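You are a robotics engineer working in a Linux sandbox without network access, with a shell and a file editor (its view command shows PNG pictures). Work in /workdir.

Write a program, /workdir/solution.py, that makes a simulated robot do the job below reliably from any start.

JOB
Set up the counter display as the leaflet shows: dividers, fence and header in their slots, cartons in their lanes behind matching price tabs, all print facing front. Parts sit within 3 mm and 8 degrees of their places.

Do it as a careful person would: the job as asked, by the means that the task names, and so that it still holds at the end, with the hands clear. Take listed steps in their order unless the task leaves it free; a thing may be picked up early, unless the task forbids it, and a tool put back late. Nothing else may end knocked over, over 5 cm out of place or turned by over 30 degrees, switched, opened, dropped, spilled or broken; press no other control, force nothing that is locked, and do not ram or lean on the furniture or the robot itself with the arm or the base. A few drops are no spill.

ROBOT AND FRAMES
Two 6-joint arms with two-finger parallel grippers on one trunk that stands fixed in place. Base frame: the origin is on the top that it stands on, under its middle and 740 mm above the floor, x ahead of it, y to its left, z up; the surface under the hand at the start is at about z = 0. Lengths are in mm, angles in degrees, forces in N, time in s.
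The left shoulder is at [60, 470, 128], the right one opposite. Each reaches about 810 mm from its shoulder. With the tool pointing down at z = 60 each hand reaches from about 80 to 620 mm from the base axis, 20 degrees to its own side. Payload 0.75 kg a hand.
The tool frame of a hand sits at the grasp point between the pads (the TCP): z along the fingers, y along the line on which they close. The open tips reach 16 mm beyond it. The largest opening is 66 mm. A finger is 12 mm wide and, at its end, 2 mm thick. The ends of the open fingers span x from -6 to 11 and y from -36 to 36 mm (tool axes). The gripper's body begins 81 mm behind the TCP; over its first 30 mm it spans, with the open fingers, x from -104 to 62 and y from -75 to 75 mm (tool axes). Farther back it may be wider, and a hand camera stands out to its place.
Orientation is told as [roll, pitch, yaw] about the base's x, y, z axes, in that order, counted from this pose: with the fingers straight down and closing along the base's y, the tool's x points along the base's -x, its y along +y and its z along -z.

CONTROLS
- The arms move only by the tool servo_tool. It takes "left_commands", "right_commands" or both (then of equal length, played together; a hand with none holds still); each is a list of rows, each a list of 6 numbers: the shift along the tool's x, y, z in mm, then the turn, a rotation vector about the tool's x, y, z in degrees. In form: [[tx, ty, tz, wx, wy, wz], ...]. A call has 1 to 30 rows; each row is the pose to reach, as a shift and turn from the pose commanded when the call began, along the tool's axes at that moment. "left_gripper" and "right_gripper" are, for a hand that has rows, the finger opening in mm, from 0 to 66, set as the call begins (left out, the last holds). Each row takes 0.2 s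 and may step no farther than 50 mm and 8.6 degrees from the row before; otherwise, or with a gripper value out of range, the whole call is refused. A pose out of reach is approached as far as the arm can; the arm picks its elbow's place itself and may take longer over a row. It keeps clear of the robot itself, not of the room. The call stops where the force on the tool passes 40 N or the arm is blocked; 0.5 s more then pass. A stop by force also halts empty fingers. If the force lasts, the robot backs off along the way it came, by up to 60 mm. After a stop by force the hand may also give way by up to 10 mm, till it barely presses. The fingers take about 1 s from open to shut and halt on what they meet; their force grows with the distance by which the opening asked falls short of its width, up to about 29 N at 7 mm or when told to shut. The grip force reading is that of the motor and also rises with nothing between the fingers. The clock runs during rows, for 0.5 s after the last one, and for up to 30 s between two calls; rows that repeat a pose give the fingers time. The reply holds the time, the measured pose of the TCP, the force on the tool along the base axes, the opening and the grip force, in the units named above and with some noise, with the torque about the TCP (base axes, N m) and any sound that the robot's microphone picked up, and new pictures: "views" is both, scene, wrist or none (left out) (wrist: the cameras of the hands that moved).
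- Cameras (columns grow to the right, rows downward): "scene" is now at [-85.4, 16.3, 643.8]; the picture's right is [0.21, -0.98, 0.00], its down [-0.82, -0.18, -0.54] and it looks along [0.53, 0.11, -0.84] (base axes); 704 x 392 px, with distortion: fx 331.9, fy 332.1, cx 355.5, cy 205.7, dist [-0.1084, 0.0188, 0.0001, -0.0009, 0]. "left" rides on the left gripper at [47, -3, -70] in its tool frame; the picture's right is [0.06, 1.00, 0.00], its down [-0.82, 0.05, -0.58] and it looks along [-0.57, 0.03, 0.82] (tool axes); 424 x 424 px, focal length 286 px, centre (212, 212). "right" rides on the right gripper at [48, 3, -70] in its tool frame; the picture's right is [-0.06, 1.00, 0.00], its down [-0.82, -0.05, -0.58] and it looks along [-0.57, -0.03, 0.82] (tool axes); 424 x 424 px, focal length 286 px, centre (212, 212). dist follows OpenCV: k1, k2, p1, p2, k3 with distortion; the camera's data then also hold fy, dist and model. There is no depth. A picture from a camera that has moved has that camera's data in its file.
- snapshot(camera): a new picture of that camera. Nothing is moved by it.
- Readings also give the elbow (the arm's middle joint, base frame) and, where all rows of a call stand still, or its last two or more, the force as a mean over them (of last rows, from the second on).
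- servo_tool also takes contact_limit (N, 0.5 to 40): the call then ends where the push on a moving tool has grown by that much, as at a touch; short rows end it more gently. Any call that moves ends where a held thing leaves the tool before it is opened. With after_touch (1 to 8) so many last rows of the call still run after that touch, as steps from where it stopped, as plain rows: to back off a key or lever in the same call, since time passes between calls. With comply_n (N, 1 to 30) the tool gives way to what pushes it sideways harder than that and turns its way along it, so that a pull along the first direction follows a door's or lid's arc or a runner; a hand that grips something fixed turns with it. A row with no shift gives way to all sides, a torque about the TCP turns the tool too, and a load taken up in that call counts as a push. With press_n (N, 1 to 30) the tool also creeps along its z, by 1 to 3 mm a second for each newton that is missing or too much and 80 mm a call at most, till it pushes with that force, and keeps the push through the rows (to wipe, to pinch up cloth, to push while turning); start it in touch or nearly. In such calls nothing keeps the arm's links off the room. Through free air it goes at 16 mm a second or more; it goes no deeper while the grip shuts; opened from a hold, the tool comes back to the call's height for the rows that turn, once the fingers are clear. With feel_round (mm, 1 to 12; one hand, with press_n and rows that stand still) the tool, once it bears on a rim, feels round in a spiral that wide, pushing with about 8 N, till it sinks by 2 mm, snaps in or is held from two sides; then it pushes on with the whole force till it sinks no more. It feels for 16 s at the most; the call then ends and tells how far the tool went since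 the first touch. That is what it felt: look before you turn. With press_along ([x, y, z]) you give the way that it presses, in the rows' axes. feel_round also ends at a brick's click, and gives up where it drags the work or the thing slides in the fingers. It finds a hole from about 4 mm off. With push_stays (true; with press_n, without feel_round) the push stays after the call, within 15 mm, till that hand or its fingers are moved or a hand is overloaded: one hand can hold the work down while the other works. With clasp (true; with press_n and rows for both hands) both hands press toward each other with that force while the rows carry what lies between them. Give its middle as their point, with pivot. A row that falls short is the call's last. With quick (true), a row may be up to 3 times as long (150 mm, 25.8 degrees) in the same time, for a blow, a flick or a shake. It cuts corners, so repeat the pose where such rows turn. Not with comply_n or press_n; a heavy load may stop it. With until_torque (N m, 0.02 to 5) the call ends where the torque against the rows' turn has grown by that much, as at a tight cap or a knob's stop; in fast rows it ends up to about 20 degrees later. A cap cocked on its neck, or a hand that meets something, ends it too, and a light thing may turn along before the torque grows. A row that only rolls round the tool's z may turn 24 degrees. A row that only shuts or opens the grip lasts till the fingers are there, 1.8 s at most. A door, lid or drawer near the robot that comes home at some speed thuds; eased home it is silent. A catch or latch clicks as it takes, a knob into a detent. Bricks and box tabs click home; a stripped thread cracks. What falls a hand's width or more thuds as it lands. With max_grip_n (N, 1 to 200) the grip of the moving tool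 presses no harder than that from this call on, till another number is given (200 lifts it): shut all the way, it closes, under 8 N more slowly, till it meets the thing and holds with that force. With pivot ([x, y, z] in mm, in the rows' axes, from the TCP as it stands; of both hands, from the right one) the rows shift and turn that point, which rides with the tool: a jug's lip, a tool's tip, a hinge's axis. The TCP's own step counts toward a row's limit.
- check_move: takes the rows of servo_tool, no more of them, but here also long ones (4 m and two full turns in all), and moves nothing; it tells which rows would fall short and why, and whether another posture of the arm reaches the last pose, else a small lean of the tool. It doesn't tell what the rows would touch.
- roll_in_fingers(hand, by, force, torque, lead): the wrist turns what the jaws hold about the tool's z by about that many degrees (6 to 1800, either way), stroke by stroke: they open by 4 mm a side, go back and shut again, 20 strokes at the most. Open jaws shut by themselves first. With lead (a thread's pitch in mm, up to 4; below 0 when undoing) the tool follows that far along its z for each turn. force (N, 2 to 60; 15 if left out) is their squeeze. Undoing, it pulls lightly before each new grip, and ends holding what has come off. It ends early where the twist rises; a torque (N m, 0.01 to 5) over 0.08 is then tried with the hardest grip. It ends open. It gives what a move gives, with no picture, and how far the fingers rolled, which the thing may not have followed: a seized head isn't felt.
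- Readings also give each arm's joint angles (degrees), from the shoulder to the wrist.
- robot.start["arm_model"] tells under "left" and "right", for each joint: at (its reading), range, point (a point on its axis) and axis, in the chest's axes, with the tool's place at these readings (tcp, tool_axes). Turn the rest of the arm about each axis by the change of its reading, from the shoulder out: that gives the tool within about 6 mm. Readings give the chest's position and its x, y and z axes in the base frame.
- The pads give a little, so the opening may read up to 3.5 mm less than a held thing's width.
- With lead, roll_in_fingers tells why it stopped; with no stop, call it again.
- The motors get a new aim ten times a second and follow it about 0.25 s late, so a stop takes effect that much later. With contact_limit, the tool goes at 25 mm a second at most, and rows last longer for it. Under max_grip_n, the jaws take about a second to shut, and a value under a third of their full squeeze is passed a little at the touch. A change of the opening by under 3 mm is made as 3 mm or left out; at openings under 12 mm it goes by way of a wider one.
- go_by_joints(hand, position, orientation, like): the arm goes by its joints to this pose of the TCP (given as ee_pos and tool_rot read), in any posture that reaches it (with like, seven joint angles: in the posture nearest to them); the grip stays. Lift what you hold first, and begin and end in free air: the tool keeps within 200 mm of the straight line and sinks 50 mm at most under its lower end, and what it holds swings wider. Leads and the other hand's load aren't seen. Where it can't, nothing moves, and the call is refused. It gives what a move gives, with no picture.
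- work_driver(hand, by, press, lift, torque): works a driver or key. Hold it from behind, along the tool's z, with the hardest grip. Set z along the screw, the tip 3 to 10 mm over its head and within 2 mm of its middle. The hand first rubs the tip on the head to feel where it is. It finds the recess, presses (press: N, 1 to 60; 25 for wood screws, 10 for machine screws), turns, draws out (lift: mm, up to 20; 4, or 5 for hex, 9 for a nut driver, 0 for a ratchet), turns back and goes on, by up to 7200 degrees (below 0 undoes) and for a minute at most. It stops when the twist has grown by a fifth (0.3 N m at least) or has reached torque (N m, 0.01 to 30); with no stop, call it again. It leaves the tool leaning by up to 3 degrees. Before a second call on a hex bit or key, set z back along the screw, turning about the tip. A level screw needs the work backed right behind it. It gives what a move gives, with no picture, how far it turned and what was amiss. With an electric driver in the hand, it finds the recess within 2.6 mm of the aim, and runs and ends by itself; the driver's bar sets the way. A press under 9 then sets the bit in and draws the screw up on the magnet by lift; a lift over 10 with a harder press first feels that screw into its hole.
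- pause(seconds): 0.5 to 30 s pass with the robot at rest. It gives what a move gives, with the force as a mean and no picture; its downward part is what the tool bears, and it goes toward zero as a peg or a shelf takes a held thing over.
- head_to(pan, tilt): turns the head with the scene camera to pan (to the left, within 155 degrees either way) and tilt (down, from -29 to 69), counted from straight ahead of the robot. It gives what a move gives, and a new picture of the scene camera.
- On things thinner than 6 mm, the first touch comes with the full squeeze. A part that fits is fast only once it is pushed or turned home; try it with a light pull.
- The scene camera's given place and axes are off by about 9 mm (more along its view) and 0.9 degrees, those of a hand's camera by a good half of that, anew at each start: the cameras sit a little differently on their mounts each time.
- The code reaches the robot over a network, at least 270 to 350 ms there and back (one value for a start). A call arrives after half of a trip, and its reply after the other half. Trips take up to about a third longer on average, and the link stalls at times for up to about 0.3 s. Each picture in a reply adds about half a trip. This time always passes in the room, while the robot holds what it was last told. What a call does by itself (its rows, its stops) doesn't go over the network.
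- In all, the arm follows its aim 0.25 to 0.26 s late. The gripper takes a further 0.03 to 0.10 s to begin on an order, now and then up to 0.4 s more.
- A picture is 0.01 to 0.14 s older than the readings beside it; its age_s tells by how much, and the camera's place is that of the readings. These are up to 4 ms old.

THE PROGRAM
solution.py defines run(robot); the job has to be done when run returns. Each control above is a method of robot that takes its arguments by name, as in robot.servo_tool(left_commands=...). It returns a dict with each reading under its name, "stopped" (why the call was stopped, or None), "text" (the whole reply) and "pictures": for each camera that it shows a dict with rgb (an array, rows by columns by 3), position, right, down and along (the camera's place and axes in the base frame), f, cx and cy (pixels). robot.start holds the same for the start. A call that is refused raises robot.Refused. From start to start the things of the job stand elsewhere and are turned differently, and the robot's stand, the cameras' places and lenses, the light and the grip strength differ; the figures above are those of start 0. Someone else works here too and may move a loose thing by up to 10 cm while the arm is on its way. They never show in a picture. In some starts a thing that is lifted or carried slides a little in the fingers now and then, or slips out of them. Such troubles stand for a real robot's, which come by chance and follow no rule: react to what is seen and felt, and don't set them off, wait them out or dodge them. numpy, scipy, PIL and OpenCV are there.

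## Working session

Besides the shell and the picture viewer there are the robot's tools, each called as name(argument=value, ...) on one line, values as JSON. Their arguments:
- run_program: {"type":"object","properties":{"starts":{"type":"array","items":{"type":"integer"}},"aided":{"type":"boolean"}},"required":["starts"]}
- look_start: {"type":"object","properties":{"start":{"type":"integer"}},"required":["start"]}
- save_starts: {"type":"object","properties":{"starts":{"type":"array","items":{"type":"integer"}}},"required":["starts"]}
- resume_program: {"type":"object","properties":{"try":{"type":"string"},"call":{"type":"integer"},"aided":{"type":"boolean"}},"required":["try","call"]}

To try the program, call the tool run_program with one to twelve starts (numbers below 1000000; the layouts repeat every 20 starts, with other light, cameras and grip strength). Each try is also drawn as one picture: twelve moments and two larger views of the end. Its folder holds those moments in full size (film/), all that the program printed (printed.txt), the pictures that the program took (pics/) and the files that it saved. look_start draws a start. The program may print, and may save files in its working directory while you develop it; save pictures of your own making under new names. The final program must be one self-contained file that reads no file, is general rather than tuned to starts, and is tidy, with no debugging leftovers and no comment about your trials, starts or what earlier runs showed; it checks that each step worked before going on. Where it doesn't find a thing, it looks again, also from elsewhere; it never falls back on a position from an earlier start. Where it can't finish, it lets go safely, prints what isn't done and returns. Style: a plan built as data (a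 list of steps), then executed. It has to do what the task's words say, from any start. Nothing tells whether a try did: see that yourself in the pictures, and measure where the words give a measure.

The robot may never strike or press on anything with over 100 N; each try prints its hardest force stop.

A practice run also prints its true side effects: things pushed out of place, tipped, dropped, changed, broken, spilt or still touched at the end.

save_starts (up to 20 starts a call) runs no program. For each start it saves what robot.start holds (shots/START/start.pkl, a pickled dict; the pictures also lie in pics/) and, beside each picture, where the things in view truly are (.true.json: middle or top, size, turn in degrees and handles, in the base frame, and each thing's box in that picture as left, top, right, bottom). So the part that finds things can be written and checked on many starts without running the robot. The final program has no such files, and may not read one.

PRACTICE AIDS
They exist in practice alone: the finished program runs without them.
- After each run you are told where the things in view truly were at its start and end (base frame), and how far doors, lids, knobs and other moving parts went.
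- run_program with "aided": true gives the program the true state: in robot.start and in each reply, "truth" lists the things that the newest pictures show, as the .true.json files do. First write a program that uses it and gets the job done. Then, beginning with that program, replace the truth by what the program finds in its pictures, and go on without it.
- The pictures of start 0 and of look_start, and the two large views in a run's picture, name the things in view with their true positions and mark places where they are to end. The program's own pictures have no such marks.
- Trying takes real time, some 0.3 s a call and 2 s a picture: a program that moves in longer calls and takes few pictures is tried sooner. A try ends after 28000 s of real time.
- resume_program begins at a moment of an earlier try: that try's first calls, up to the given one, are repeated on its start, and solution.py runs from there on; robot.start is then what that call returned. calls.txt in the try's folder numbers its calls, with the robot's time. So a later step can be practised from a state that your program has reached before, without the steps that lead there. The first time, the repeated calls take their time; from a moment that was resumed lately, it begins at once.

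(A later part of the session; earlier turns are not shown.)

View /workdir/pics/f.png

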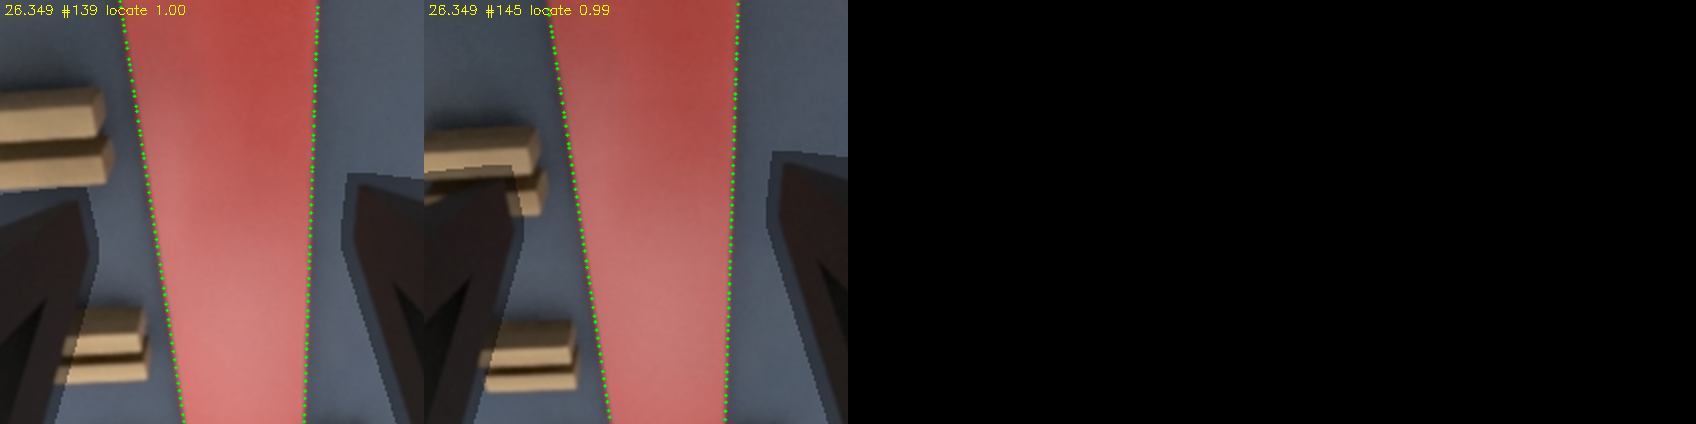

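```bash
cd /workdir && cat build.sh && wc -l src/*.py && sed -n 1,330p src/f_work.py
```

```text
#!/bin/bash
# build.sh [final] [extra python]
cd /workdir
if [ "$1" = final ]; then cat src/[a-y]_*.py > solution.py; else cat src/[a-z]_*.py > solution.py; echo "$1" >> solution.py; fi
python -c "import ast;ast.parse(open('solution.py').read())" && wc -l solution.py
   131 src/a_job.py
   143 src/b_shapes.py
   240 src/c_vision.py
   242 src/d_find.py
   301 src/e_arm.py
   932 src/f_work.py
    93 src/z_dev.py
  2082 total
# ---------------------------------------------------------------------------------------------------------- work

# A leg carries a part with one arm and one grip (the tool's pose in the part's frame) to a stop: a step of the plan,
# a pose in which the part waits, or None for the other hand.
Leg = namedtuple('Leg', 'part arm grip stop cost')
SURVEY_ORDER = (HEADER, STRAWS, PEGS, LIGHTS, FENCE, DIVIDER, TEAL_TAB, PURPLE_TAB, ORANGE_TAB)
CARTON_GRIP, EDGE_GRIP = 6, 12  # N
RELAY, CROSSWISE = 30, 45  # the costs of a further leg, and of taking a carton by its front and back
RIGHTING_SPOTS = ((170, 0), (200, 170), (200, -170), (330, 250), (330, -250))
PASSING_POSES = [shift(240, 0, 205) @ turn('z', yaw + back) @ turn('y', lean)
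                 for yaw in (90, 110, 70) for back in (0, 180) for lean in (35, -35)]
# A fit is a sigma and the ranges of a search. These are for the last look at a part before the fingers take it.
STANDING_FIT, LOOSE_FIT = ((1, 1, 0.3, 0.3, 0.3, 0.5), None), ((2, 2, 1, 1, 1, 2), None)
LEANING_FIT = (4, 1, 0.3, 0.3, 1.5, 0.5), ((12, 1), 0, 0, 0, (3, 1.5), 0)
# Ever wider fits of a thin part: when it is first seen in the fingers, later on, and when it stands free in its slot.
SLID = (16, 1.3), 0, (16, 1.3), 0, (24, 1.5), 0
HELD_FITS = ((4, 0.7, 3, 0.2, 3, 0.3), None), ((10, 0.7, 10, 0.2, 10, 0.3), SLID)
FIRST_FITS = (HELD_FITS[0], ((4, 1.5, 3, 0.5, 3, 1.5), ((4, 2), (2.1, 0.7), (4, 2), 0, (6, 3), (2, 1))),
              ((10, 1.5, 10, 0.5, 10, 1.5), SLID))
FREE_FITS = ((2, 2, 2, 2, 2, 2), None), ((2, 4, 8, 10, 2, 2), (0, (3, 1), (10, 1), (16, 2), 0, 0))
TRIES = 16  # legs and setbacks for one step
GATE_TRIES = 8
ROBOT_BOXES = [(-160, 45, -45, 45, 0, 700, 'black'), (-40, 140, 390, 550, 0, 160, 'black'),
               (-40, 140, -550, -390, 0, 160, 'black')]


def leaned(yaw, tilt):
    """The tool pointing down, turned by yaw, with its fingers swung by tilt away from its camera."""
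    return turn('z', yaw) @ turn('y', -tilt) @ DOWN


def reaching(height, turned):
    """The tool, turned as given, with its pads over the origin and its fingertips down at a height."""
    tips, middle = apply(turned, np.array([(-3, 0, 16), (9, 0, 16)])), apply(turned, np.array([3, 0, 8]))
    return shift(-middle[0], -middle[1], height - tips[:, 2].min()) @ turned


def grips(part, pose):
    """The ways to take a part by the face that is on top in a pose, each with its cost."""
    level = levelling(pose)
    top = part.half @ np.abs(level[:3, 2])
    yaws = {90: 0, -90: 0} if part.thin else {0: 0, 180: 0, 90: CROSSWISE, -90: CROSSWISE}
    for yaw, tilt, sign in itertools.product(yaws, (0, 10, 20, 30, 38, 45, 52), (1, -1)):
        yield (level @ reaching(top - part.kind.bite, leaned(yaw, sign * tilt)),
               yaws[yaw] + 0.3 * tilt + 2 * max(0, tilt - 38))


def edge_grips(part):
    """The ways to pinch a thin part that lies flat by two edges, so that the middle of its top edge stays free."""
    face = turn('y', np.copysign(90, part.pose[2, 0]))
    ways = ((0, 0), (180, 0)) if part.kind.size[1] < OPEN else itertools.product((90, -90), (48, -48, 62, -62))
    grips = (shift(0, along, 0) @ face @ reaching(1, leaned(yaw, 0)) for yaw, along in ways)
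    return [grip for grip in grips if width_in(part, grip) < OPEN]


def level_grips(part):
    """The ways to pinch a fallen thin part by any two edges with the fingertips level, each with its cost."""
    for axis, sign, share, tilt in itertools.product((1, 2), (1, -1), (0, 0.4, -0.4, 0.75, -0.75), (0, 20, -20)):
        across = sign * part.half[axis] * part.pose[:3, axis]
        x, y, z = part.pose[:3, 3] + share * part.half[3 - axis] * part.pose[:3, 3 - axis]
        turned = leaned(np.degrees(np.arctan2(-across[0], across[1])), tilt)
        if part.kind.size[axis] < OPEN:
            yield (inv(part.pose) @ shift(x, y, 0) @ reaching(z - abs(across[2]) + 1, turned),
                   8 * abs(share) + 0.2 * abs(tilt))


def is_by_edges(part, grip):
    return part.thin and width_in(part, grip) > min(part.kind.size)


def flattest(grip):
    """The posture in which to put down a part that is held by its edges, so that it comes to lie on a face."""
    return max((leaned(0, tilt) @ inv(grip) for tilt in (0, 25, -25)), key=lambda posture: abs(posture[2, 0]))


def cheapest(legs):
    return min(legs, key=lambda leg: leg.cost, default=None)


def space_between(part, other):
    return part.distance(apply(other.pose, other.shell), 100)


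def standing_ranges(part):
    """How far to search for a part that stands upright."""
    return (12, 1.2), (12, 1.2), 0, 0, 0, (3, 1) if part.long else (40, 4)


def shows_print(part, grip):
    """Whether the hand's camera looks down on the print on a carton's top in this grip."""
    return not part.thin and grip[2, 2] < -0.7 and grip[2, 0] > -0.4


def backed(tool, distance):
    """A pose above a tool's, as straight above as it can be without a shift along the line on which it closes."""
    way = (0, 0, 1) - tool[:3, 1] * tool[2, 1]
    return shift(*distance * way / norm(way)) @ tool


def sways(part, grip, size):
    """Turns about the wrist that sway a part's foot by size, across and along."""
    foot = apply(inv(grip), part.half * (0, 0, -1)) - WRIST
    return np.degrees(np.cross(foot, grip[:2, :3]) / (foot @ foot)) * [[size], [0.8 * size]]


class Workshop:
    """What is known of the room, and the work that the two arms do in it."""

    def __init__(self, robot):
        self.robot = robot
        self.arms = [Arm(robot, side) for side in ('left', 'right')]
        somewhere = shift(330, 0, FLOOR)
        self.tray, self.board, self.table, self.leaflet = (
            Body(boxes, somewhere) for boxes in (tray_boxes(), BOARD_BOXES, TABLE_BOXES, LEAFLET_BOXES))
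        self.trunk = Body(ROBOT_BOXES, np.eye(4))
        self.racks, self.loose, self.placed = [], [], {}
        self.head_pose, self.head_white = None, None
        self.ready = False
        self.leg = None  # the one under way
        self.setbacks = 0  # in the present step
        self.misses = []  # the tool's poses for the attempts to pick something up since the last one that worked

    def other(self, arm):
        return self.arms[1 - self.arms.index(arm)]

    def things(self):
        return [self.table, self.board, self.tray, *self.racks, *self.loose, *self.placed.values()]

    def obstacles(self, but=None):
        return [body for body in self.things() if body is not but] + [self.leaflet, self.trunk]

    def neighbours(self, part):
        return [body for body in self.obstacles(part) if body not in (self.table, self.board)]

    def scene(self, arm):
        """All that an arm's camera may see."""
        return self.things() + self.other(arm).bodies()

    def ground(self, point):
        """Height of what lies under a point; None outside the work area."""
        x, y, _ = apply(inv(self.tray.pose), point)
        if not (-330 < x < BOARD[1] + 45 and -600 < y < 600):
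            return None
        if -112 < x < 92 and abs(y) < 108:
            return FLOOR
        return MAT if BOARD[0] < x < BOARD[1] and BOARD[2] < y < BOARD[3] else 0

    def resting(self, part, spot, turned=np.eye(4)):
        """The pose in which a part, turned as given, touches the ground at a spot."""
        ground = self.ground(np.r_[spot[:2], 0]) or 0
        return shift(*spot[:2], ground + np.abs(turned[2, :3]) @ part.half) @ turn_of(turned)

    def pose_of(self, stop):
        if not isinstance(stop, Step):
            return stop
        return self.tray.pose @ shift(stop.x, stop.y, stop.kind.size[2] / 2) @ turn('z', stop.yaw)

    def tray_in(self, view, doubt, ranges=None):
        """Where a view shows the tray, and how well."""
        tray = Body(tray_boxes(), self.tray.pose)
        bodies = [tray if body is self.tray else body for body in self.things()]
        fit = fit_body(tray, [view], bodies, tray.pose, (doubt, doubt, 0.01, 0.01, 0.01, doubt / 2), ranges)
        return tray.pose, fit

    def move_tray(self, pose):
        """Takes note that the tray has slid, with all that stands in it."""
        x, y, _, _, _, yaw = six(inv(self.tray.pose) @ pose)
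        change = self.tray.pose @ shift(x, y, 0) @ turn('z', yaw) @ inv(self.tray.pose)
        for body in [self.tray, *self.placed.values(), *filter(self.in_tray, self.lying_about())]:
            body.pose = motion(six(change @ body.pose))

    def in_tray(self, part):
        return self.ground(part.pose[:3, 3]) == FLOOR

    def lying_about(self, kind=None):
        """The loose parts that no hand holds."""
        return [part for part in self.loose if kind in (None, part.kind) and not self.holder(part)]

    def holder(self, part):
        return next((arm for arm in self.arms if arm.load is part), None)

    def travel(self, arm, goal, **options):
        arm.travel(goal, self.obstacles(arm.load) + self.other(arm).bodies(), **options)

    def has_room(self, arm, goal, margin, gap=OPEN):
        """Whether the hand reaches a pose and keeps clear of everything there."""
        angles, other = arm.solve(goal), self.other(arm)
        obstacles = self.obstacles() + (other.bodies() if other.load else [])
        return angles is not None and clearance(arm.points(angles, gap), obstacles, margin) >= margin

    def park(self, arm):
        if apart(arm.tool(), arm.parking)[0] > 30:
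            self.travel(arm, arm.parking, least=-20)

    def make_way(self, arm, part=None):
        """Parks the other arm, unless it holds out the part."""
        if not (part and self.other(arm).load is part):
            self.park(self.other(arm))

    # Getting to know the room

    def prepare(self):
        for arm in self.arms:
            arm.unfold()
            arm.move([arm.solve(arm.parking)], 40, ease=True, **{arm.side + '_gripper': OPEN})
        self.find_tray()
        self.look_around()
        for arm in self.arms:
            self.calibrate(arm)
            self.park(arm)
        self.trunk.pose = shift(*np.mean([arm.errors[3, :3] for arm in self.arms], 0))
        self.ready = True

    def find_tray(self):
        x, _, z = self.robot.start['pictures']['scene']['position']
        tilt = np.degrees(np.arctan2(z, 330 - x))
        furniture = [self.table, self.board, self.tray]
        for pan, more in ((0, 0), (0, 8), (20, 0), (-20, 0)):
            picture = self.robot.head_to(pan=pan, tilt=float(min(tilt + more, 68)))['pictures']['scene']
            view, middle = View(picture, camera_pose(picture)), shift(330, 0, FLOOR)
            for body in furniture:
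                body.pose = middle
            move = search([view], lambda seen: seen.edges(furniture, [self.tray], 4), middle,
                          ((200, 6), (280, 6), 0, 0, 0, (24, 4)))
            for body in furniture + [self.leaflet]:
                body.pose = move @ middle
            if fit_camera(view, furniture, [self.tray], view.pose, (9, 9, 12, 1, 1, 1)).share > 0.6:
                self.head_pose, self.head_white = view.pose, self.white_in(view)
                return
        raise Setback('the tray was not found')

    def white_in(self, view):
        return np.median(view.read(view.image, view.project(apply(self.tray.pose, grid((45, 5), (70, 5), 0)))[0]), 0)

    def head_view(self):
        view = View(self.robot.snapshot(camera='scene')['pictures']['scene'], self.head_pose)
        hide(view, [body for arm in self.arms for body in arm.bodies()], 6)
        return view

    def look_around(self):
        """Clears the head camera's view, and brings what is known up to date with its picture."""
        for arm in sorted(self.arms, key=lambda arm: arm.tool()[1, 3] * arm.inward):
            self.park(arm)
        view = self.head_view()
        hide(view, [arm.load for arm in self.arms if arm.load], 6)
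        pose, fit = self.tray_in(view, 3)
        if fit.share < 0.45:
            far, wide = self.tray_in(view, 50, ((110, 4), (110, 4), 0, 0, 0, (20, 4)))
            pose, fit = (far, wide) if wide.share > fit.share + 0.2 else (pose, fit)
        if fit.share > 0.45 and max(apart(pose, self.tray.pose)) > 3:
            self.move_tray(pose)
        self.survey(view, self.head_white, anew=True)

    def lacking(self, kind):
        known = self.loose + list(self.placed.values())
        return sum(step.kind is kind for step in PLAN) - sum(part.kind is kind for part in known)

    def forget(self, part):
        self.loose.remove(part)
        self.unrack(part)

    def unrack(self, part):
        """Drops the rack in which a part was thought to stand."""
        self.racks, part.rack = [rack for rack in self.racks if rack is not part.rack], None

    def survey(self, view, white, anew=False):
        """Adds the loose parts that a view shows and that aren't known; anew, it also doubts the known ones."""
        masks = colour_masks(view, white)
        mat = np.array([(x, y, MAT - FLOOR) for x in BOARD[:2] for y in BOARD[2:]]) * (0.98, 0.98, 1)
        masks['white'] &= outline(view, apply(self.board.pose, mat))
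        masks['white'] &= ~outline(view, apply(self.tray.pose, self.tray.shell), 2)
        for kind in SURVEY_ORDER:
            former = [part for part in self.lying_about(kind) if anew and not self.in_tray(part)]
            known = [part for part in self.loose + list(self.placed.values())
                     if part not in former and kind.colour in (part.kind.colour, 'white')]
            found = find_parts(view, masks, kind, known, self.ground, self.lacking(kind) + len(former))
            new = [part for part in found if all(apart(part.pose, old.pose)[0] > 10 for old in former)]
            unseen = {old: absence(view, masks, self.things(), old) * (kind is not DIVIDER) for old in former
                      if all(apart(part.pose, old.pose)[0] > 10 for part in found)}
            for old in sorted(unseen, key=unseen.get, reverse=True):
                if unseen[old] > 0.35 or len(new) > self.lacking(kind):
                    self.forget(old)
            for part in new[:self.lacking(kind)]:
                self.add(part, view)

    def add(self, part, view):
        if part.kind is DIVIDER and part.pose[1, 0] < 0:
            part.pose = part.pose @ turn('z', 180)
        self.loose.append(part)
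        part.doubted = self.ready
        if max(part.kind.size) > 50:
            fit_body(part, [view], self.things(), part.pose, (5, 5, 0.01, 0.01, 0.01, 6))
        if part.thin:
            part.rack = Body(rack_boxes(part), part.pose)
            self.racks.append(part.rack)

    def calibrate(self, arm):
        """Learns an arm's errors from pictures of the tray taken in many postures."""
        postures = ((60, 0, 0, 250), (90, 15, 0, 220), (115, 0, 10, 230), (75, -18, 0, 210), (45, 28, 0, 230),
                    (30, 0, -15, 200), (0, 12, -20, 230), (-20, -5, -10, 220), (55, 5, 20, 190))
        shots = []
        for yaw, tilt, roll, distance in postures:
            turned = turn('z', yaw * arm.inward) @ turn('x', -roll * arm.inward) @ leaned(0, tilt)
            for aside in (25, 60, 95):
                goal = arm.aimed(turned, apply(self.tray.pose, np.array([-10, -aside * arm.inward, 0])), distance)
                if self.has_room(arm, goal, 35):
                    self.travel(arm, goal, margin=35)
                    shots.append((arm.picture(), arm.angles))
                    break
        arm.mount = fit_mount([picture for picture, _ in shots], arm.gap, arm.mount)
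        for picture, angles in shots + shots:
            if any(angles is sighting[0] for sighting in arm.sightings):
                continue
            view = arm.view(picture, angles)
            wide = 4 if arm.sightings else 12
            ranges = (0, 0, (2 * wide, wide), (wide, 0.65), (wide, 0.65), (0.7 * wide, 2.7))
            fit = fit_camera(view, self.things(), [self.tray], arm.tool(angles), (20, 20, 20, 6, 6, 6), ranges)
            if fit.share > 0.5:
                arm.learn(angles, view.pose @ inv(arm.mount), fit.information)
                arm.white = self.white_in(view) if arm.white is None else arm.white
        if len(arm.sightings) < 3:
            raise Setback(f'the {arm.side} camera could not make out the tray')

    def sight(self, arm):
        """A view of an arm's camera near the tray; it corrects the arm's model or, at rest, the tray's pose."""
        view = arm.view(arm.picture())
        hide(view, self.other(arm).bodies(), 2)
        expected = view.pose
        fit = fit_camera(view, self.things(), [self.tray], arm.tool(), (1.2, 1.2, 1.2, 0.3, 0.3, 0.3))
        if fit.share < 0.4 or fit.count < 25:
```

```bash
cd /workdir && sed -n 330,640p src/f_work.py
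```

```text
        if fit.share < 0.4 or fit.count < 25:
            view.pose = expected
        elif np.abs(arm.angles - arm.sightings[-1][0]).max() < 0.1:
            view.pose = expected
            self.move_tray(self.tray_in(view, 1)[0])
        else:
            arm.learn(arm.angles, view.pose @ inv(arm.mount), fit.information)
        return view

    # Planning

    def effort(self, arm, part, grip, pose, rise, more=()):
        """How awkward it is to have the part at a pose with a grip and to lift it from there; inf if impossible."""
        low, high = arm.solve(pose @ grip), arm.solve(up(pose @ grip, rise))
        if low is None or high is None:
            return np.inf
        room = clearance(arm.points(low, min(OPEN, width_in(part, grip) + 10)), [*self.obstacles(part), *more], 10)
        if room < 0.5:
            return np.inf
        strain = 0.8 * max(0, 55 - high[2]) + 0.3 * max(0, abs(low[5]) - 110) + 0.3 * max(0, low[2] - 135)
        return 2 * (10 - room) + strain + 12 * sum(max(apart(pose @ grip, miss)) < 12 for miss in self.misses)

    def insert_effort(self, arm, part, grip, step):
        """How hard it is to see a part into its place with a grip; inf if impossible."""
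        rim, aside = step.gates[0]
        if not (part.thin or shows_print(part, grip)) or arm.solve(self.over(step, rim + 20, aside) @ grip) is None:
            return np.inf
        far = norm(self.pose_of(step)[:3, 3] - SHOULDERS[self.other(arm).side])
        return 0.5 * max(0, far - 560) if part.marks is TAB_MARKS else 0  # too small for the other hand from afar

    def best_leg(self, part, start, stop):
        best = Leg(part, None, None, stop, np.inf)
        end, holder = self.pose_of(stop), start is part.pose and self.holder(part)
        arms, busy = ([self.other(holder)], holder.bodies()) if holder else (self.arms, [])
        for (grip, cost), arm in itertools.product(grips(part, start), arms):
            if (end @ grip)[2, 2] > -0.6:
                continue
            cost += self.insert_effort(arm, part, grip, stop) if isinstance(stop, Step) else 0
            for pose, rise, more in ((end, 60, []), (start, 50, busy)):
                cost += self.effort(arm, part, grip, pose, rise, more) if cost < best.cost else 0
            if cost < best.cost:
                best = Leg(part, arm, grip, stop, cost)
        return best if best.arm else None

    def spots(self, part, near, margin=30, turned=np.eye(4)):
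        """Where a part can stand clear of all else, on the mat or before the board; the nearest first."""
        others, corners = self.neighbours(part), apply(turn_of(turned), part.corners)
        for spot in sorted(grid((200, 10), (440, 20), 0) + (320, 0, 0), key=lambda spot: norm(spot[:2] - near)):
            heights = {self.ground(spot + corner * max(1.25, margin / 24)) for corner in corners}
            in_front = heights == {0} and spot[0] < self.board.pose[0, 3] and abs(spot[1]) < 250
            if heights == {MAT} or in_front and part.kind is not DIVIDER:  # white doesn't show against the table
                if clearance(apply(self.resting(part, spot, turned), part.shell), others, margin) >= margin:
                    yield spot

    def aside(self, arm, part, grip, posture, near):
        """A pose clear of all else in which an arm can leave a part that it holds in a posture, or None."""
        square = turn('z', np.degrees(np.arctan2(posture[0, 1], posture[1, 1]))) @ posture
        for margin, yaw in itertools.product((50, 30, 15) if part.thin else (30, 15), (0, 180, 90, -90)):
            turned = turn('z', yaw) @ square
            for spot in itertools.islice(self.spots(part, near, margin, turned), 0, 40, 4):
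                if self.effort(arm, part, grip, self.resting(part, spot, turned), 30) < np.inf:
                    return self.resting(part, spot, turned)
        return None

    def rests(self, part):
        """Where a part can wait between two legs: the free slots that fit it, or spots near to both arms."""
        if part.thin:
            free = (step for step in PLAN + [SPARE_SLOT] if step not in self.placed)
            return [step for step in free if step.kind.size == part.kind.size]
        return [self.resting(part, spot) for spot in itertools.islice(self.spots(part, (170, 0)), 0, 20, 5)]

    def plan_leg(self, part, step):
        """The next leg on a part's way to its place: the last one if one arm can well do it, else one to a rest."""
        direct = self.best_leg(part, part.pose, step)
        options = [direct] if direct else []
        for rest in self.rests(part) if not direct or direct.cost > RELAY else []:
            onward = rest is not step and self.best_leg(part, self.pose_of(rest), step)
            leg = onward and self.best_leg(part, part.pose, rest)
            if leg and apart(self.pose_of(rest), part.pose)[0] > 10:
                options.append(leg._replace(cost=leg.cost + onward.cost + RELAY))
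        return cheapest(options)

    def clearing_legs(self, part):
        """Legs that take aside a carton which stands too close to a part."""
        for other in sorted(self.lying_about(), key=partial(space_between, part)):
            if other is not part and not other.thin and space_between(part, other) < 45 and not self.has_fallen(other):
                spots = (spot for spot in self.spots(other, other.pose[:2, 3]) if part.distance(spot[None], 110) == 110)
                for spot in itertools.islice(spots, 0, 30, 3):
                    yield self.best_leg(other, other.pose, self.resting(other, spot))

    def choose_leg(self, parts, step):
        legs = itertools.chain((self.plan_leg(part, step) for part in parts), *map(self.clearing_legs, parts))
        leg = next(filter(None, legs), None)
        if not leg and parts[0].thin and self.setbacks:
            return self.lifting_leg(parts[0])
        if not leg:
            raise Setback(f'no way to grip the {step.kind.name}')
        return leg

    def righting_leg(self, part):
        """A leg that stands a fallen carton up, lays it where another leg can do that, or else makes room for it."""
        def legs(start, spots, postures):
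            return filter(None, (self.best_leg(part, start, self.resting(part, spot, posture))
                                 for spot in spots for posture in postures))

        def with_onward(leg):
            onward = cheapest(legs(leg.stop, [leg.stop[:3, 3]], upright))
            return leg._replace(cost=leg.cost + (onward.cost if onward else 500))

        upright, lying, overturned = (QUARTER_TURNS[QUARTER_TURNS[:, 2, 2] == z] for z in (1, 0, -1))
        for margin in (50, 30, 15):
            free = [spot for near in RIGHTING_SPOTS for spot in itertools.islice(self.spots(part, near, margin), 1)]
            leg = (cheapest(legs(part.pose, free, upright)) or cheapest(map(with_onward, legs(part.pose, free, lying)))
                   or cheapest(legs(part.pose, free, overturned)))
            if leg:
                return leg
        return self.room_leg(part)

    def lifting_leg(self, part):
        """A leg that pinches a fallen thin part, for the other hand or to lay it in the open, or that makes room."""
        ways = [(grip, None, 0) for grip in edge_grips(part)]
        ways += [(grip, part.pose, 12 + cost) for grip, cost in level_grips(part)]
        legs = [Leg(part, arm, grip, stop, cost + self.effort(arm, part, grip, part.pose, 50))
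                for grip, stop, cost in ways for arm in self.arms]
        for leg in sorted((leg for leg in legs if leg.cost < np.inf), key=lambda leg: leg.cost)[:6]:
            if leg.stop is None:
                return leg
            stop = self.aside(leg.arm, part, leg.grip, flattest(leg.grip), RIGHTING_SPOTS[0])
            if stop is not None:
                return leg._replace(stop=stop)
        return self.room_leg(part)

    def room_leg(self, part):
        """A leg that takes a carton away from beside a fallen part, even one that was in its place."""
        for step, other in list(self.placed.items()):
            if not other.thin and space_between(part, other) < 25:
                self.loose.append(self.placed.pop(step))
        leg = next(filter(None, self.clearing_legs(part)), None)
        if not leg:
            raise Setback(f'no way to grip the fallen {part.kind.name}')
        return leg

    # Taking a part

    def locate(self, part, view, arm, sigma, ranges=None):
        """Corrects a loose part's pose by a view, and tells whether the view shows it well enough for that."""
        before, frame, bodies = part.pose, part.pose @ levelling(part.pose), self.scene(arm)
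        rating = None if part.long else partial(plainness, view, colour_masks(view, arm.white), bodies, part)
        if part.prints:
            coarse = [r and (r[0], 2.5 * r[1]) for r in ranges or (0,) * 6]
            seen = fit_print(part, view, frame, sigma, coarse).share > 0.4
        else:
            fit = fit_body(part, [view], bodies, frame, sigma, ranges, rating)
            least = 1.25 - rating()[0] if not part.thin else 0.4 if ranges else 0.33
            seen = fit.count >= 15 and fit.share > min(least, 0.8 if ranges else 0.5)  # glare may hide its colour
        part.pose = part.pose if seen else before
        if part.rack:
            part.rack.pose = part.pose
        return seen

    def lose(self, part):
        """Gives up a part's pose: one in the tray is inspected first, any other is searched for anew."""
        if not self.holder(part) and (part.doubted or not self.in_tray(part)):
            self.forget(part)
        part.doubted = True
        raise Setback(f'the {part.kind.name} is not where it was')

    def look_at(self, arm, part, turned):
        """Goes to where a camera has a good view of a part, and corrects the part's pose by it."""
        self.make_way(arm, part)
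        top = part.pose[:3, 3] + (0, 0, max(part.height() - 12, 0))
        nearest = max(150, 1.15 * max(part.kind.size[:2]))
        goals = (arm.aimed(turn('z', yaw) @ turned @ turn('y', -lean) @ turn('x', roll), top, nearest + more)
                 for yaw in (0, 35, -35, 70, -70, 180) for lean in (0, -12, 12, -24, 24, -36, -48)
                 for more in (0, 30, 60, 100, -20) for roll in ((18, -18) if part.thin else (0,)))
        goals = list(itertools.islice((goal for goal in goals if self.has_room(arm, goal, 20)), 3))
        if not goals:
            raise Setback(f'no view of the {part.kind.name}')
        self.travel(arm, goals[self.setbacks % len(goals)], **{arm.side + '_gripper': OPEN})
        view = arm.view(arm.picture())
        sigma = (10, 10, 0.5, 0.5, 2.5 if part.thin else 0.5, 10)  # a thin part leans in its slot
        ranges = standing_ranges(part)
        if self.holder(part):
            sigma, ranges = (5, 5, 5, 3, 3, 3), ((7.2, 1.2), (7.2, 1.2), (7.2, 1.2), (4, 4), 0, (4, 4))
        if not self.locate(part, view, arm, sigma, ranges):
            self.lose(part)
        return view

    def looks_at(self, middle):
        """Views of a point from all the sides that the cameras reach, each with its colour masks."""
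        looks, arms = {}, sorted(self.arms, key=lambda arm: middle[1] * arm.inward)
        for margin, arm, yaw in itertools.product((40, 22), arms, range(-150, 180, 60)):
            if yaw not in looks and (margin == 40 or len(looks) < 4):
                goals = (arm.aimed(leaned(yaw, tilt), middle, distance)
                         for tilt in (10, -5, -20, 25, -35) for distance in (250, 210))
                goal = next((goal for goal in goals if self.has_room(arm, goal, margin)), None)
                if goal is not None:
                    self.make_way(arm)
                    self.travel(arm, goal, margin=margin - 5, **{arm.side + '_gripper': OPEN})
                    view = arm.view(arm.picture())
                    looks[yaw] = view, colour_masks(view, arm.white)
        return list(looks.values())

    def inspect(self, part):
        """Finds out how a part lies that may have toppled."""
        looks, before = self.looks_at(part.pose[:3, 3]), part.pose
        views = [view for view, _ in looks]
        if len(looks) < 2:
            self.lose(part)
        if not part.thin or fit_body(part, views, self.things(), before, (10, 10, 3, 3, 3, 10),
                                     standing_ranges(part)).share < 0.5:
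            self.unrack(part)
            part.pose = before
            share = fit_fallen(part, looks, [body for body in self.things() if body is not part])
            if part.thin:
                share = 0.15 + fit_body(part, views, self.things(), part.pose, (4, 4, 4, 6, 6, 6)).share
            if share < 0.5:
                self.lose(part)
        name_faces(part, looks, self.things())
        part.doubted, part.faced, part.prints = False, True, None
        level = part.pose @ levelling(part.pose)
        flat = turn('z', np.degrees(np.arctan2(level[1, 0], level[0, 0]))) @ levelling(part.pose).T
        flat = self.resting(part, part.pose[:3, 3], flat)
        if max(apart(part.pose, flat)) < (3 if part.thin else 9):
            part.pose = flat

    def has_fallen(self, part):
        if part.thin:
            return part.pose[2, 2] < 0.75
        return part.pose[2, 2] < 0.985 or part.pose[2, 3] > self.resting(part, part.pose[:3, 3])[2, 3] + 8

    def read_print(self, arm, part):
        """Finds out which way a part's print faces."""
        for yaw in sorted((0, 180), key=lambda yaw: -(part.pose @ turn('z', yaw))[0, 0]):
            view = self.look_at(arm, part, turn_of(part.pose @ leaned(yaw, 0)))
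            side = print_side(view, colour_masks(view, arm.white), self.scene(arm), part)
            if side:
                part.pose, part.faced, part.prints = part.pose @ turn('z', 90 - 90 * side), True, None
                return
        raise Setback(f"the {part.kind.name}'s print could not be made out")

    def pick(self, leg):
        part, arm, grip = leg.part, leg.arm, leg.grip
        if not shows_print(part, grip):
            part.prints = None
        giver, by_edges = self.holder(part), is_by_edges(part, grip)
        fallen = self.has_fallen(part) and not giver
        self.misses.append(part.pose @ grip)
        self.make_way(arm, part)
        if not fallen:
            self.look_at(arm, part, turn_of(part.pose @ grip))
        above, opening = part.kind.bite + 14, min(OPEN, width_in(part, grip) + (9 if by_edges else 16))
        self.travel(arm, backed(part.pose @ grip, above), **{arm.side + '_gripper': max(opening, 40)})
        view = arm.view(arm.picture())
        fit = LOOSE_FIT if by_edges or giver else LEANING_FIT if part.long else STANDING_FIT
        if not self.locate(part, view, arm, *fit):
            if not (part.thin or fallen) or absence(view, colour_masks(view, arm.white), self.things(), part) > 0.3:
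                self.lose(part)
        if shows_print(part, grip):
            learn_print(part, view)
        if arm.gap > opening + 3:
            arm.set_gap(opening)
        arm.glide(backed(part.pose @ grip, above - 8))
        arm.settle(part.pose @ grip, 0.9)
        for depth in (3, 6):
            if by_edges and arm.force[2] < 7:  # the fingertips go down onto what it lies on
                arm.glide(part.pose @ grip @ shift(0, 0, depth), 1, free=False)
        held = six(inv(part.pose @ grip) @ arm.tool())
        arm.set_gap(0, EDGE_GRIP if by_edges else 200 if part.thin else CARTON_GRIP, rows=8)
        if not max(1, width_in(part, grip) - 5) < arm.gap < width_in(part, grip) + 3:
            part.doubted = True
            raise Setback(f'the fingers did not close on the {part.kind.name}')
        part.pose = arm.tool() @ inv(grip @ motion(held * (1, 0, 1, 0, 1, 0)))  # the pads turn it and centre it
        if part.prints:
            view = arm.view(arm.picture())
            self.locate(part, view, arm, (2, 1, 2, 0.05, 0.05, 0.5))
            learn_print(part, view)
        arm.load, arm.grip, part.rack, self.leg = part, inv(part.pose) @ arm.tool(), None, leg
        part.doubted, self.misses = fallen, []
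        if giver:
            self.let_go(giver, giver.tool() @ shift(0, 0, -40))
        else:
            arm.glide(up(arm.tool(), 30), free=False)

    def hold_out(self, arm):
        """Shows the part in an arm's fingers to the other hand, with its top edge up."""
        goals = [pose @ arm.grip for pose in PASSING_POSES]
        goals = [goal for goal in goals if goal[1:3, 2] @ (arm.inward, -1) > 1.2 and arm.solve(goal) is not None]
        if not goals:
            raise Setback(f'the {arm.load.kind.name} cannot be passed on')
        self.travel(arm, goals[self.setbacks % len(goals)], margin=30)

    def hand_over(self, giver, step):
        """Passes a part that is held by its edges to the other hand, which takes it by its faces."""
        part, taker = giver.load, self.other(giver)
        self.park(taker)
        self.hold_out(giver)
        if part.marks and giver.grip[0, 2] < 0:  # its print was underneath
            view = self.look_at(taker, part, turn_of(part.pose @ leaned(0, 0)))
            name_faces(part, [(view, colour_masks(view, taker.white))], self.scene(taker))
            giver.grip = inv(part.pose) @ giver.tool()
            if part.pose[2, 2] < 0:
                self.park(taker)
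                self.hold_out(giver)
        leg = self.plan_leg(part, step)
        if not leg:
            raise Setback(f'the {part.kind.name} cannot be taken over')
        self.pick(leg)

    # Putting it in its place
```

```bash
cd /workdir && sed -n 640,935p src/f_work.py
```

```text
    def watch(self, watcher, part, poses, angles):
        """Takes the free hand to where its camera best sees a part at the last of its poses, held at these angles."""
        worker = self.other(watcher)
        ghosts = [Part(part.kind, pose) for pose in poses]
        busy = self.obstacles(part) + ghosts + [body for q in angles for body in worker.bodies(q)]
        bodies = [body for body in self.things() if body is not part] + [ghosts[-1]] + worker.bodies(angles[-1])
        point = 0.7 * poses[-1][:3, 3] + 0.3 * self.tray.pose[:3, 3]
        best = (0, None)
        for yaw, tilt, distance in itertools.product((10, 30, 50, 70), (5, 20, 35), (220, 260, 310, 370)):
            goal = watcher.aimed(leaned(yaw * watcher.inward, tilt), point, distance)
            q = watcher.solve(goal)
            if q is None or goal[2, 3] < 100 or clearance(watcher.points(q, OPEN), busy, 25) < 25:
                continue
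            view = watcher.view(self.robot.start['pictures'][watcher.side], q)
            edges = view.edges(bodies, [ghosts[-1]], 3.5)
            slopes = view.slopes(edges, poses[-1])
            spread = inv(slopes.T @ slopes + np.eye(6)).diagonal()
            toward = apply(inv(poses[-1]), view.pose[:3, 3])
            facing = min(abs(toward[0]) / norm(toward), 0.45)
            merit = facing ** 2 / (spread @ (1, 1, 0.3, *np.radians(part.half[[2, 2, 1]]) ** 2))
            best = max(best, (merit, goal), key=lambda option: option[0])
        if best[1] is None:
            raise Setback(f'no view of the place of the {part.kind.name}')
        self.travel(watcher, best[1], **{watcher.side + '_gripper': OPEN})

    def face_on(self, part):
        """Corrects how far left or right the fence or the header is by the head camera: the hands look along them."""
        if part.kind in (FENCE, HEADER):
            view, before = self.head_view(), part.pose
            fit_camera(view, self.things(), [self.tray], self.tray.pose, (3, 3, 0.01, 0.01, 0.01, 0.5))
            if fit_body(part, [view], self.things(), part.pose, (0.01, 4, 0.01, 0.01, 0.01, 0.01)).share < 0.4:
                part.pose = before

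    def fit_thin(self, part, views, watcher, frame, fits):
        """Corrects a thin part's pose by both arms' views; a wider fit has to do clearly better than a narrower one.

        Gives the shares of its edges and of its face that look as they should.
        """
        plain = partial(plainness, views[watcher], colour_masks(views[watcher], watcher.white), self.things(), part)
        expected, best, merit, pose = part.pose, Fit(0, -1, None), -1, part.pose
        for sigma, ranges in fits:
            if best.share < 0.6:
                part.pose = expected
                fit = fit_body(part, list(views.values()), self.things(), frame, sigma, ranges)
                if fit.share * plain()[0] > merit + 0.08 and fit.count > 1.15 * best.count:
                    best, merit, pose = fit, fit.share * plain()[0], part.pose
        part.pose = pose if best.share > 0.3 else expected
        self.face_on(part)
        return best.share, plain()[0]

    def measure(self, arm, fits=HELD_FITS):
        """Corrects the pose of the part in an arm's fingers: a carton by its print, a thin part by both cameras."""
        part, watcher = arm.load, self.other(arm)
        views = {camera: self.sight(camera) for camera in ([arm, watcher] if part.thin else [arm])}
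        part.pose = expected = arm.tool() @ inv(arm.grip)
        if part.thin:
            share = max(self.fit_thin(part, views, watcher, arm.tool(), fits))
        else:
            share = fit_print(part, views[arm], arm.tool(), (10, 1, 10, 1, 10, 1),
                              ((12, 3), 0, (16, 4), 0, (24, 8), 0)).share
        if share < 0.4:
            part.pose, part.doubted = expected, True
            raise Setback(f'the {part.kind.name} has shifted in the fingers')
        arm.grip = inv(part.pose) @ arm.tool()

    def end_heights(self, part):
        """How high over the tray's floor a part's foot reaches at its -y end and at its +y end."""
        return apply(inv(self.tray.pose) @ part.pose, part.corners[::2])[:, 2].reshape(2, 2).max(0)

    def over(self, step, height, aside):
        """A pose above a step's place, and off it along the tray's x."""
        return self.tray.pose @ shift(aside, 0, height) @ inv(self.tray.pose) @ self.pose_of(step)

    def pass_gate(self, arm, step, rim, aside):
        """Eases the held part down past a rim; where only one end went in, the next try is nearer to that end."""
        part, along = arm.load, 0
        for attempt in range(GATE_TRIES):
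            arm.settle(self.over(step, rim + 3, aside) @ shift(0, along, 0) @ arm.grip, 0.8, 3)
            for depth in (7.5, 11.5):
                goal = self.over(step, rim - depth, aside) @ shift(0, along, 0) @ arm.grip
                if part.thin or attempt:
                    arm.feel(goal, *sways(part, arm.grip, min(3, 1.8 + 0.4 * attempt)))
                else:
                    arm.glide(goal, 1, free=False)
                self.measure(arm)
                ends = self.end_heights(part)
                blocked = part.thin and arm.force[2] > 7
                if ends.max() < rim - 3.5 and apart(part.pose, self.pose_of(step))[1] < 6 and not blocked:
                    return
                if np.ptp(ends) > 3.5 or arm.force[2] > 4:
                    break
            if part.thin and np.ptp(ends) > 3.5:
                along = np.clip(along + np.sign(ends[0] - ends[1]), -3, 3)
            arm.glide(up(arm.tool(), max(2, rim + 6 - ends.min())), free=False)
            self.measure(arm)
        raise Setback(f'the {part.kind.name} would not go in')

    def insert(self, arm, step):
        part, (rim, aside) = arm.load, step.gates[0]
        self.travel(arm, self.over(step, rim + 16, aside) @ arm.grip)
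        if part.thin:
            poses = [self.over(step, height, aside) for height in (85, 0, rim + 6)]
            angles = [arm.raised(arm.angles, (pose @ arm.grip)[2, 3]) for pose in poses]
            self.watch(self.other(arm), part, poses, angles)
        arm.glide(self.over(step, rim + 8, aside) @ arm.grip)
        self.measure(arm, FIRST_FITS)
        for rim, next_aside in step.gates:
            if next_aside != aside:
                arm.glide(self.over(step, rim + 7, aside) @ arm.grip)
            aside = next_aside
            self.pass_gate(arm, step, rim, aside)
        if not part.thin:
            arm.glide(self.over(step, 4, aside) @ arm.grip)
            arm.settle(self.over(step, 3, 0) @ arm.grip, 0.6, 3)
        arm.glide(self.over(step, -1.5 if part.thin else -0.5, 0) @ arm.grip, 1.5, free=False)
        self.measure(arm)
        if self.end_heights(part).max() > (5.5 if part.thin else 8):
            raise Setback(f'the {part.kind.name} did not go all the way down')

    def set_down(self, arm, target):
        part = arm.load
        self.travel(arm, up(target, 25) @ arm.grip)
        if part.prints:
            with suppress(Setback):
                self.measure(arm)
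        arm.glide(up(target, 6) @ arm.grip)
        arm.glide(up(target, -1.5) @ arm.grip, 1.5, free=False)
        part.pose, part.prints = up(part.pose, target[2, 3] - part.pose[2, 3]), None

    def let_go(self, arm, away=None):
        """Opens the fingers and draws back to a pose, or straight up."""
        part, arm.load = arm.load, None
        arm.set_gap(min(OPEN, width_in(part, arm.grip) + 12), rows=2)
        arm.glide(up(arm.tool(), part.kind.bite + 20) if away is None else away, 6, free=False)

    def check(self, arm, part, step):
        """Measures a part that stands free in the tray, and raises a setback unless it is at its place."""
        watcher = self.other(arm)
        views = {camera: self.sight(camera) for camera in ([watcher, arm] if part.thin else [arm])}
        part.pose = place = self.pose_of(step)
        if part.thin:
            share = self.fit_thin(part, views, watcher, place, FREE_FITS)[0]
            share *= fit_body(part, [views[watcher]], self.things(), place, [0.01] * 6).count >= 5  # from the side too
        else:
            share = fit_print(part, views[arm], place, (5, 3, 8, 0.2, 0.2, 3), ((9, 3), (6, 3), (12, 4), 0, 0, 0)).share
            ray, high = apply(part.pose, part.half * (0, 0, 1)) - views[arm].pose[:3, 3], (part.pose - place)[2, 3]
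            if high < 3:  # it stands on the floor, which tells its distance better than the size of its print does
                part.pose = shift(*-high * ray / ray[2]) @ part.pose
        if share < (0.42 if part.thin else 0.5):
            part.pose, part.doubted = place, True
            raise Setback(f'the {part.kind.name} could not be made out in its place')
        if not self.is_at(part, step):
            raise Setback(f'the {part.kind.name} is off its place')

    def is_at(self, part, step):
        """Whether a part is in its place. A thin part is either snug in its slot or over 6 mm off."""
        distance, angle = apart(part.pose, self.pose_of(step))
        return distance < (4.5 if part.thin else 2.4) and angle < 6

    # The plan's steps

    def hunt(self, kind):
        """Looks from above with the hands for a part that the head doesn't see."""
        for arm, x, y in itertools.product(self.arms, (-90, 20, 130), (60, 190, 320)):
            spot = apply(self.tray.pose, np.array([x, -y * arm.inward, 0]))
            goals = (arm.aimed(leaned(0, tilt), spot, 270) for tilt in (-25, -10, 5))
            goal = next((goal for goal in goals if self.has_room(arm, goal, 20)), None)
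            if goal is not None:
                self.make_way(arm)
                self.travel(arm, goal, **{arm.side + '_gripper': OPEN})
                self.survey(arm.view(arm.picture()), arm.white)
                if self.lying_about(kind):
                    return
        raise Setback(f'no {kind.name} was found')

    def take(self, step):
        """Picks up a part for a step, or one that is in the way, unless a close look finds the step done."""
        if not self.lying_about(step.kind):
            self.hunt(step.kind)
        for part in self.lying_about():
            if part.doubted and (part.kind is step.kind or not part.thin):
                self.inspect(part)
                if part.thin and self.is_at(part, step):
                    return self.accept(part, step)
        standing = [part for part in self.lying_about(step.kind) if not self.has_fallen(part)]
        for part in filter(self.has_fallen, self.lying_about()):
            if not part.thin:
                return self.pick(self.righting_leg(part))
            if part.kind is step.kind and (self.in_tray(part) or not standing):
                return self.pick(self.lifting_leg(part))
        leg = self.choose_leg(sorted(standing, key=lambda part: apart(part.pose, self.pose_of(step))[0]), step)
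        if leg.part.kind is step.kind and not leg.part.faced:
            self.read_print(leg.arm, leg.part)
            leg = self.choose_leg([leg.part], step)
        if leg.part.kind is step.kind and self.is_at(leg.part, step):
            self.look_at(leg.arm, leg.part, turn_of(leg.part.pose @ leg.grip))
            if self.is_at(leg.part, step):
                return self.accept(leg.part, step)
        self.pick(leg)

    def accept(self, part, step):
        self.loose.remove(part)
        self.placed[step], self.setbacks = part, 0

    def deliver(self, leg, step):
        if leg.stop is None:
            self.hand_over(leg.arm, step)
        elif isinstance(leg.stop, Step):
            self.insert(leg.arm, leg.stop)
            self.let_go(leg.arm)
            self.check(leg.arm, leg.part, leg.stop)
        else:
            self.set_down(leg.arm, leg.stop)
            self.let_go(leg.arm)
        if leg.stop is step:
            self.accept(leg.part, step)

    def advance(self, step):
        """Carries a part one leg toward the step's place."""
        self.look_around()
        if not any(arm.load for arm in self.arms):
            self.take(step)
        if any(arm.load for arm in self.arms):
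            self.deliver(self.leg, step)

    def put_aside(self, arm):
        part = arm.load
        posture = flattest(arm.grip) if is_by_edges(part, arm.grip) else levelling(part.pose).T
        pose = self.aside(arm, part, arm.grip, posture, part.pose[:2, 3])
        if pose is not None:
            self.set_down(arm, pose)
        self.let_go(arm)

    def withdraw(self, arm):
        """Opens empty fingers a little, and brings the hand straight up into free air."""
        if not arm.load and arm.gap < OPEN - 4:
            with suppress(Setback):
                arm.set_gap(min(OPEN, arm.gap + 12), rows=2)
                arm.glide(backed(arm.tool(), 30), 8, free=False)
        if arm.tool()[2, 3] < 200:
            arm.move([arm.raised(arm.angles, arm.tool()[2, 3] + rise) for rise in (20, 40, 60)], 8, free=False)

    def recover(self, setback):
        """Frees the hands; a carton, or a thin part that has shifted in them, is put aside to be taken afresh."""
        self.setbacks += 1
        if isinstance(setback, Slip):
            part = setback.part
            part.pose, part.doubted = self.resting(part, part.pose[:3, 3], part.pose), True
        for arm in sorted(self.arms, key=lambda arm: bool(arm.load)):
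            try:
                self.withdraw(arm)
                if arm.load and (not arm.load.thin or arm.load.doubted and arm.load.kind is not HEADER):
                    self.put_aside(arm)
            except Slip as slip:
                self.recover(slip)
            except Setback as further:
                print(further)

    def work(self, plan):
        """Does the steps in their order; stops at one that fails time and again."""
        tries = Counter()
        while True:
            step = next((step for step in plan if step not in self.placed), None)
            tries[step] += 1
            if step is None or tries[step] > TRIES:
                return
            try:
                if not self.ready:
                    self.prepare()
                self.advance(step)
            except Setback as setback:
                print(f'{setback}; trying again')
                self.recover(setback)

    def finish(self):
        """Leaves the hands empty and clear."""
        for arm in self.arms:
            with suppress(Setback):
                if arm.load:
                    self.put_aside(arm)
        for arm in sorted(self.arms, key=lambda arm: arm.tool()[1, 3] * arm.inward):
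            with suppress(Setback):
                self.park(arm)


def run(robot):
    shop = Workshop(robot)
    shop.work(PLAN)
    shop.finish()
    for step in PLAN:
        if step not in shop.placed:
            print(f'Not done: the {step.kind.name} at x = {step.x}, y = {step.y} in the tray.')
```

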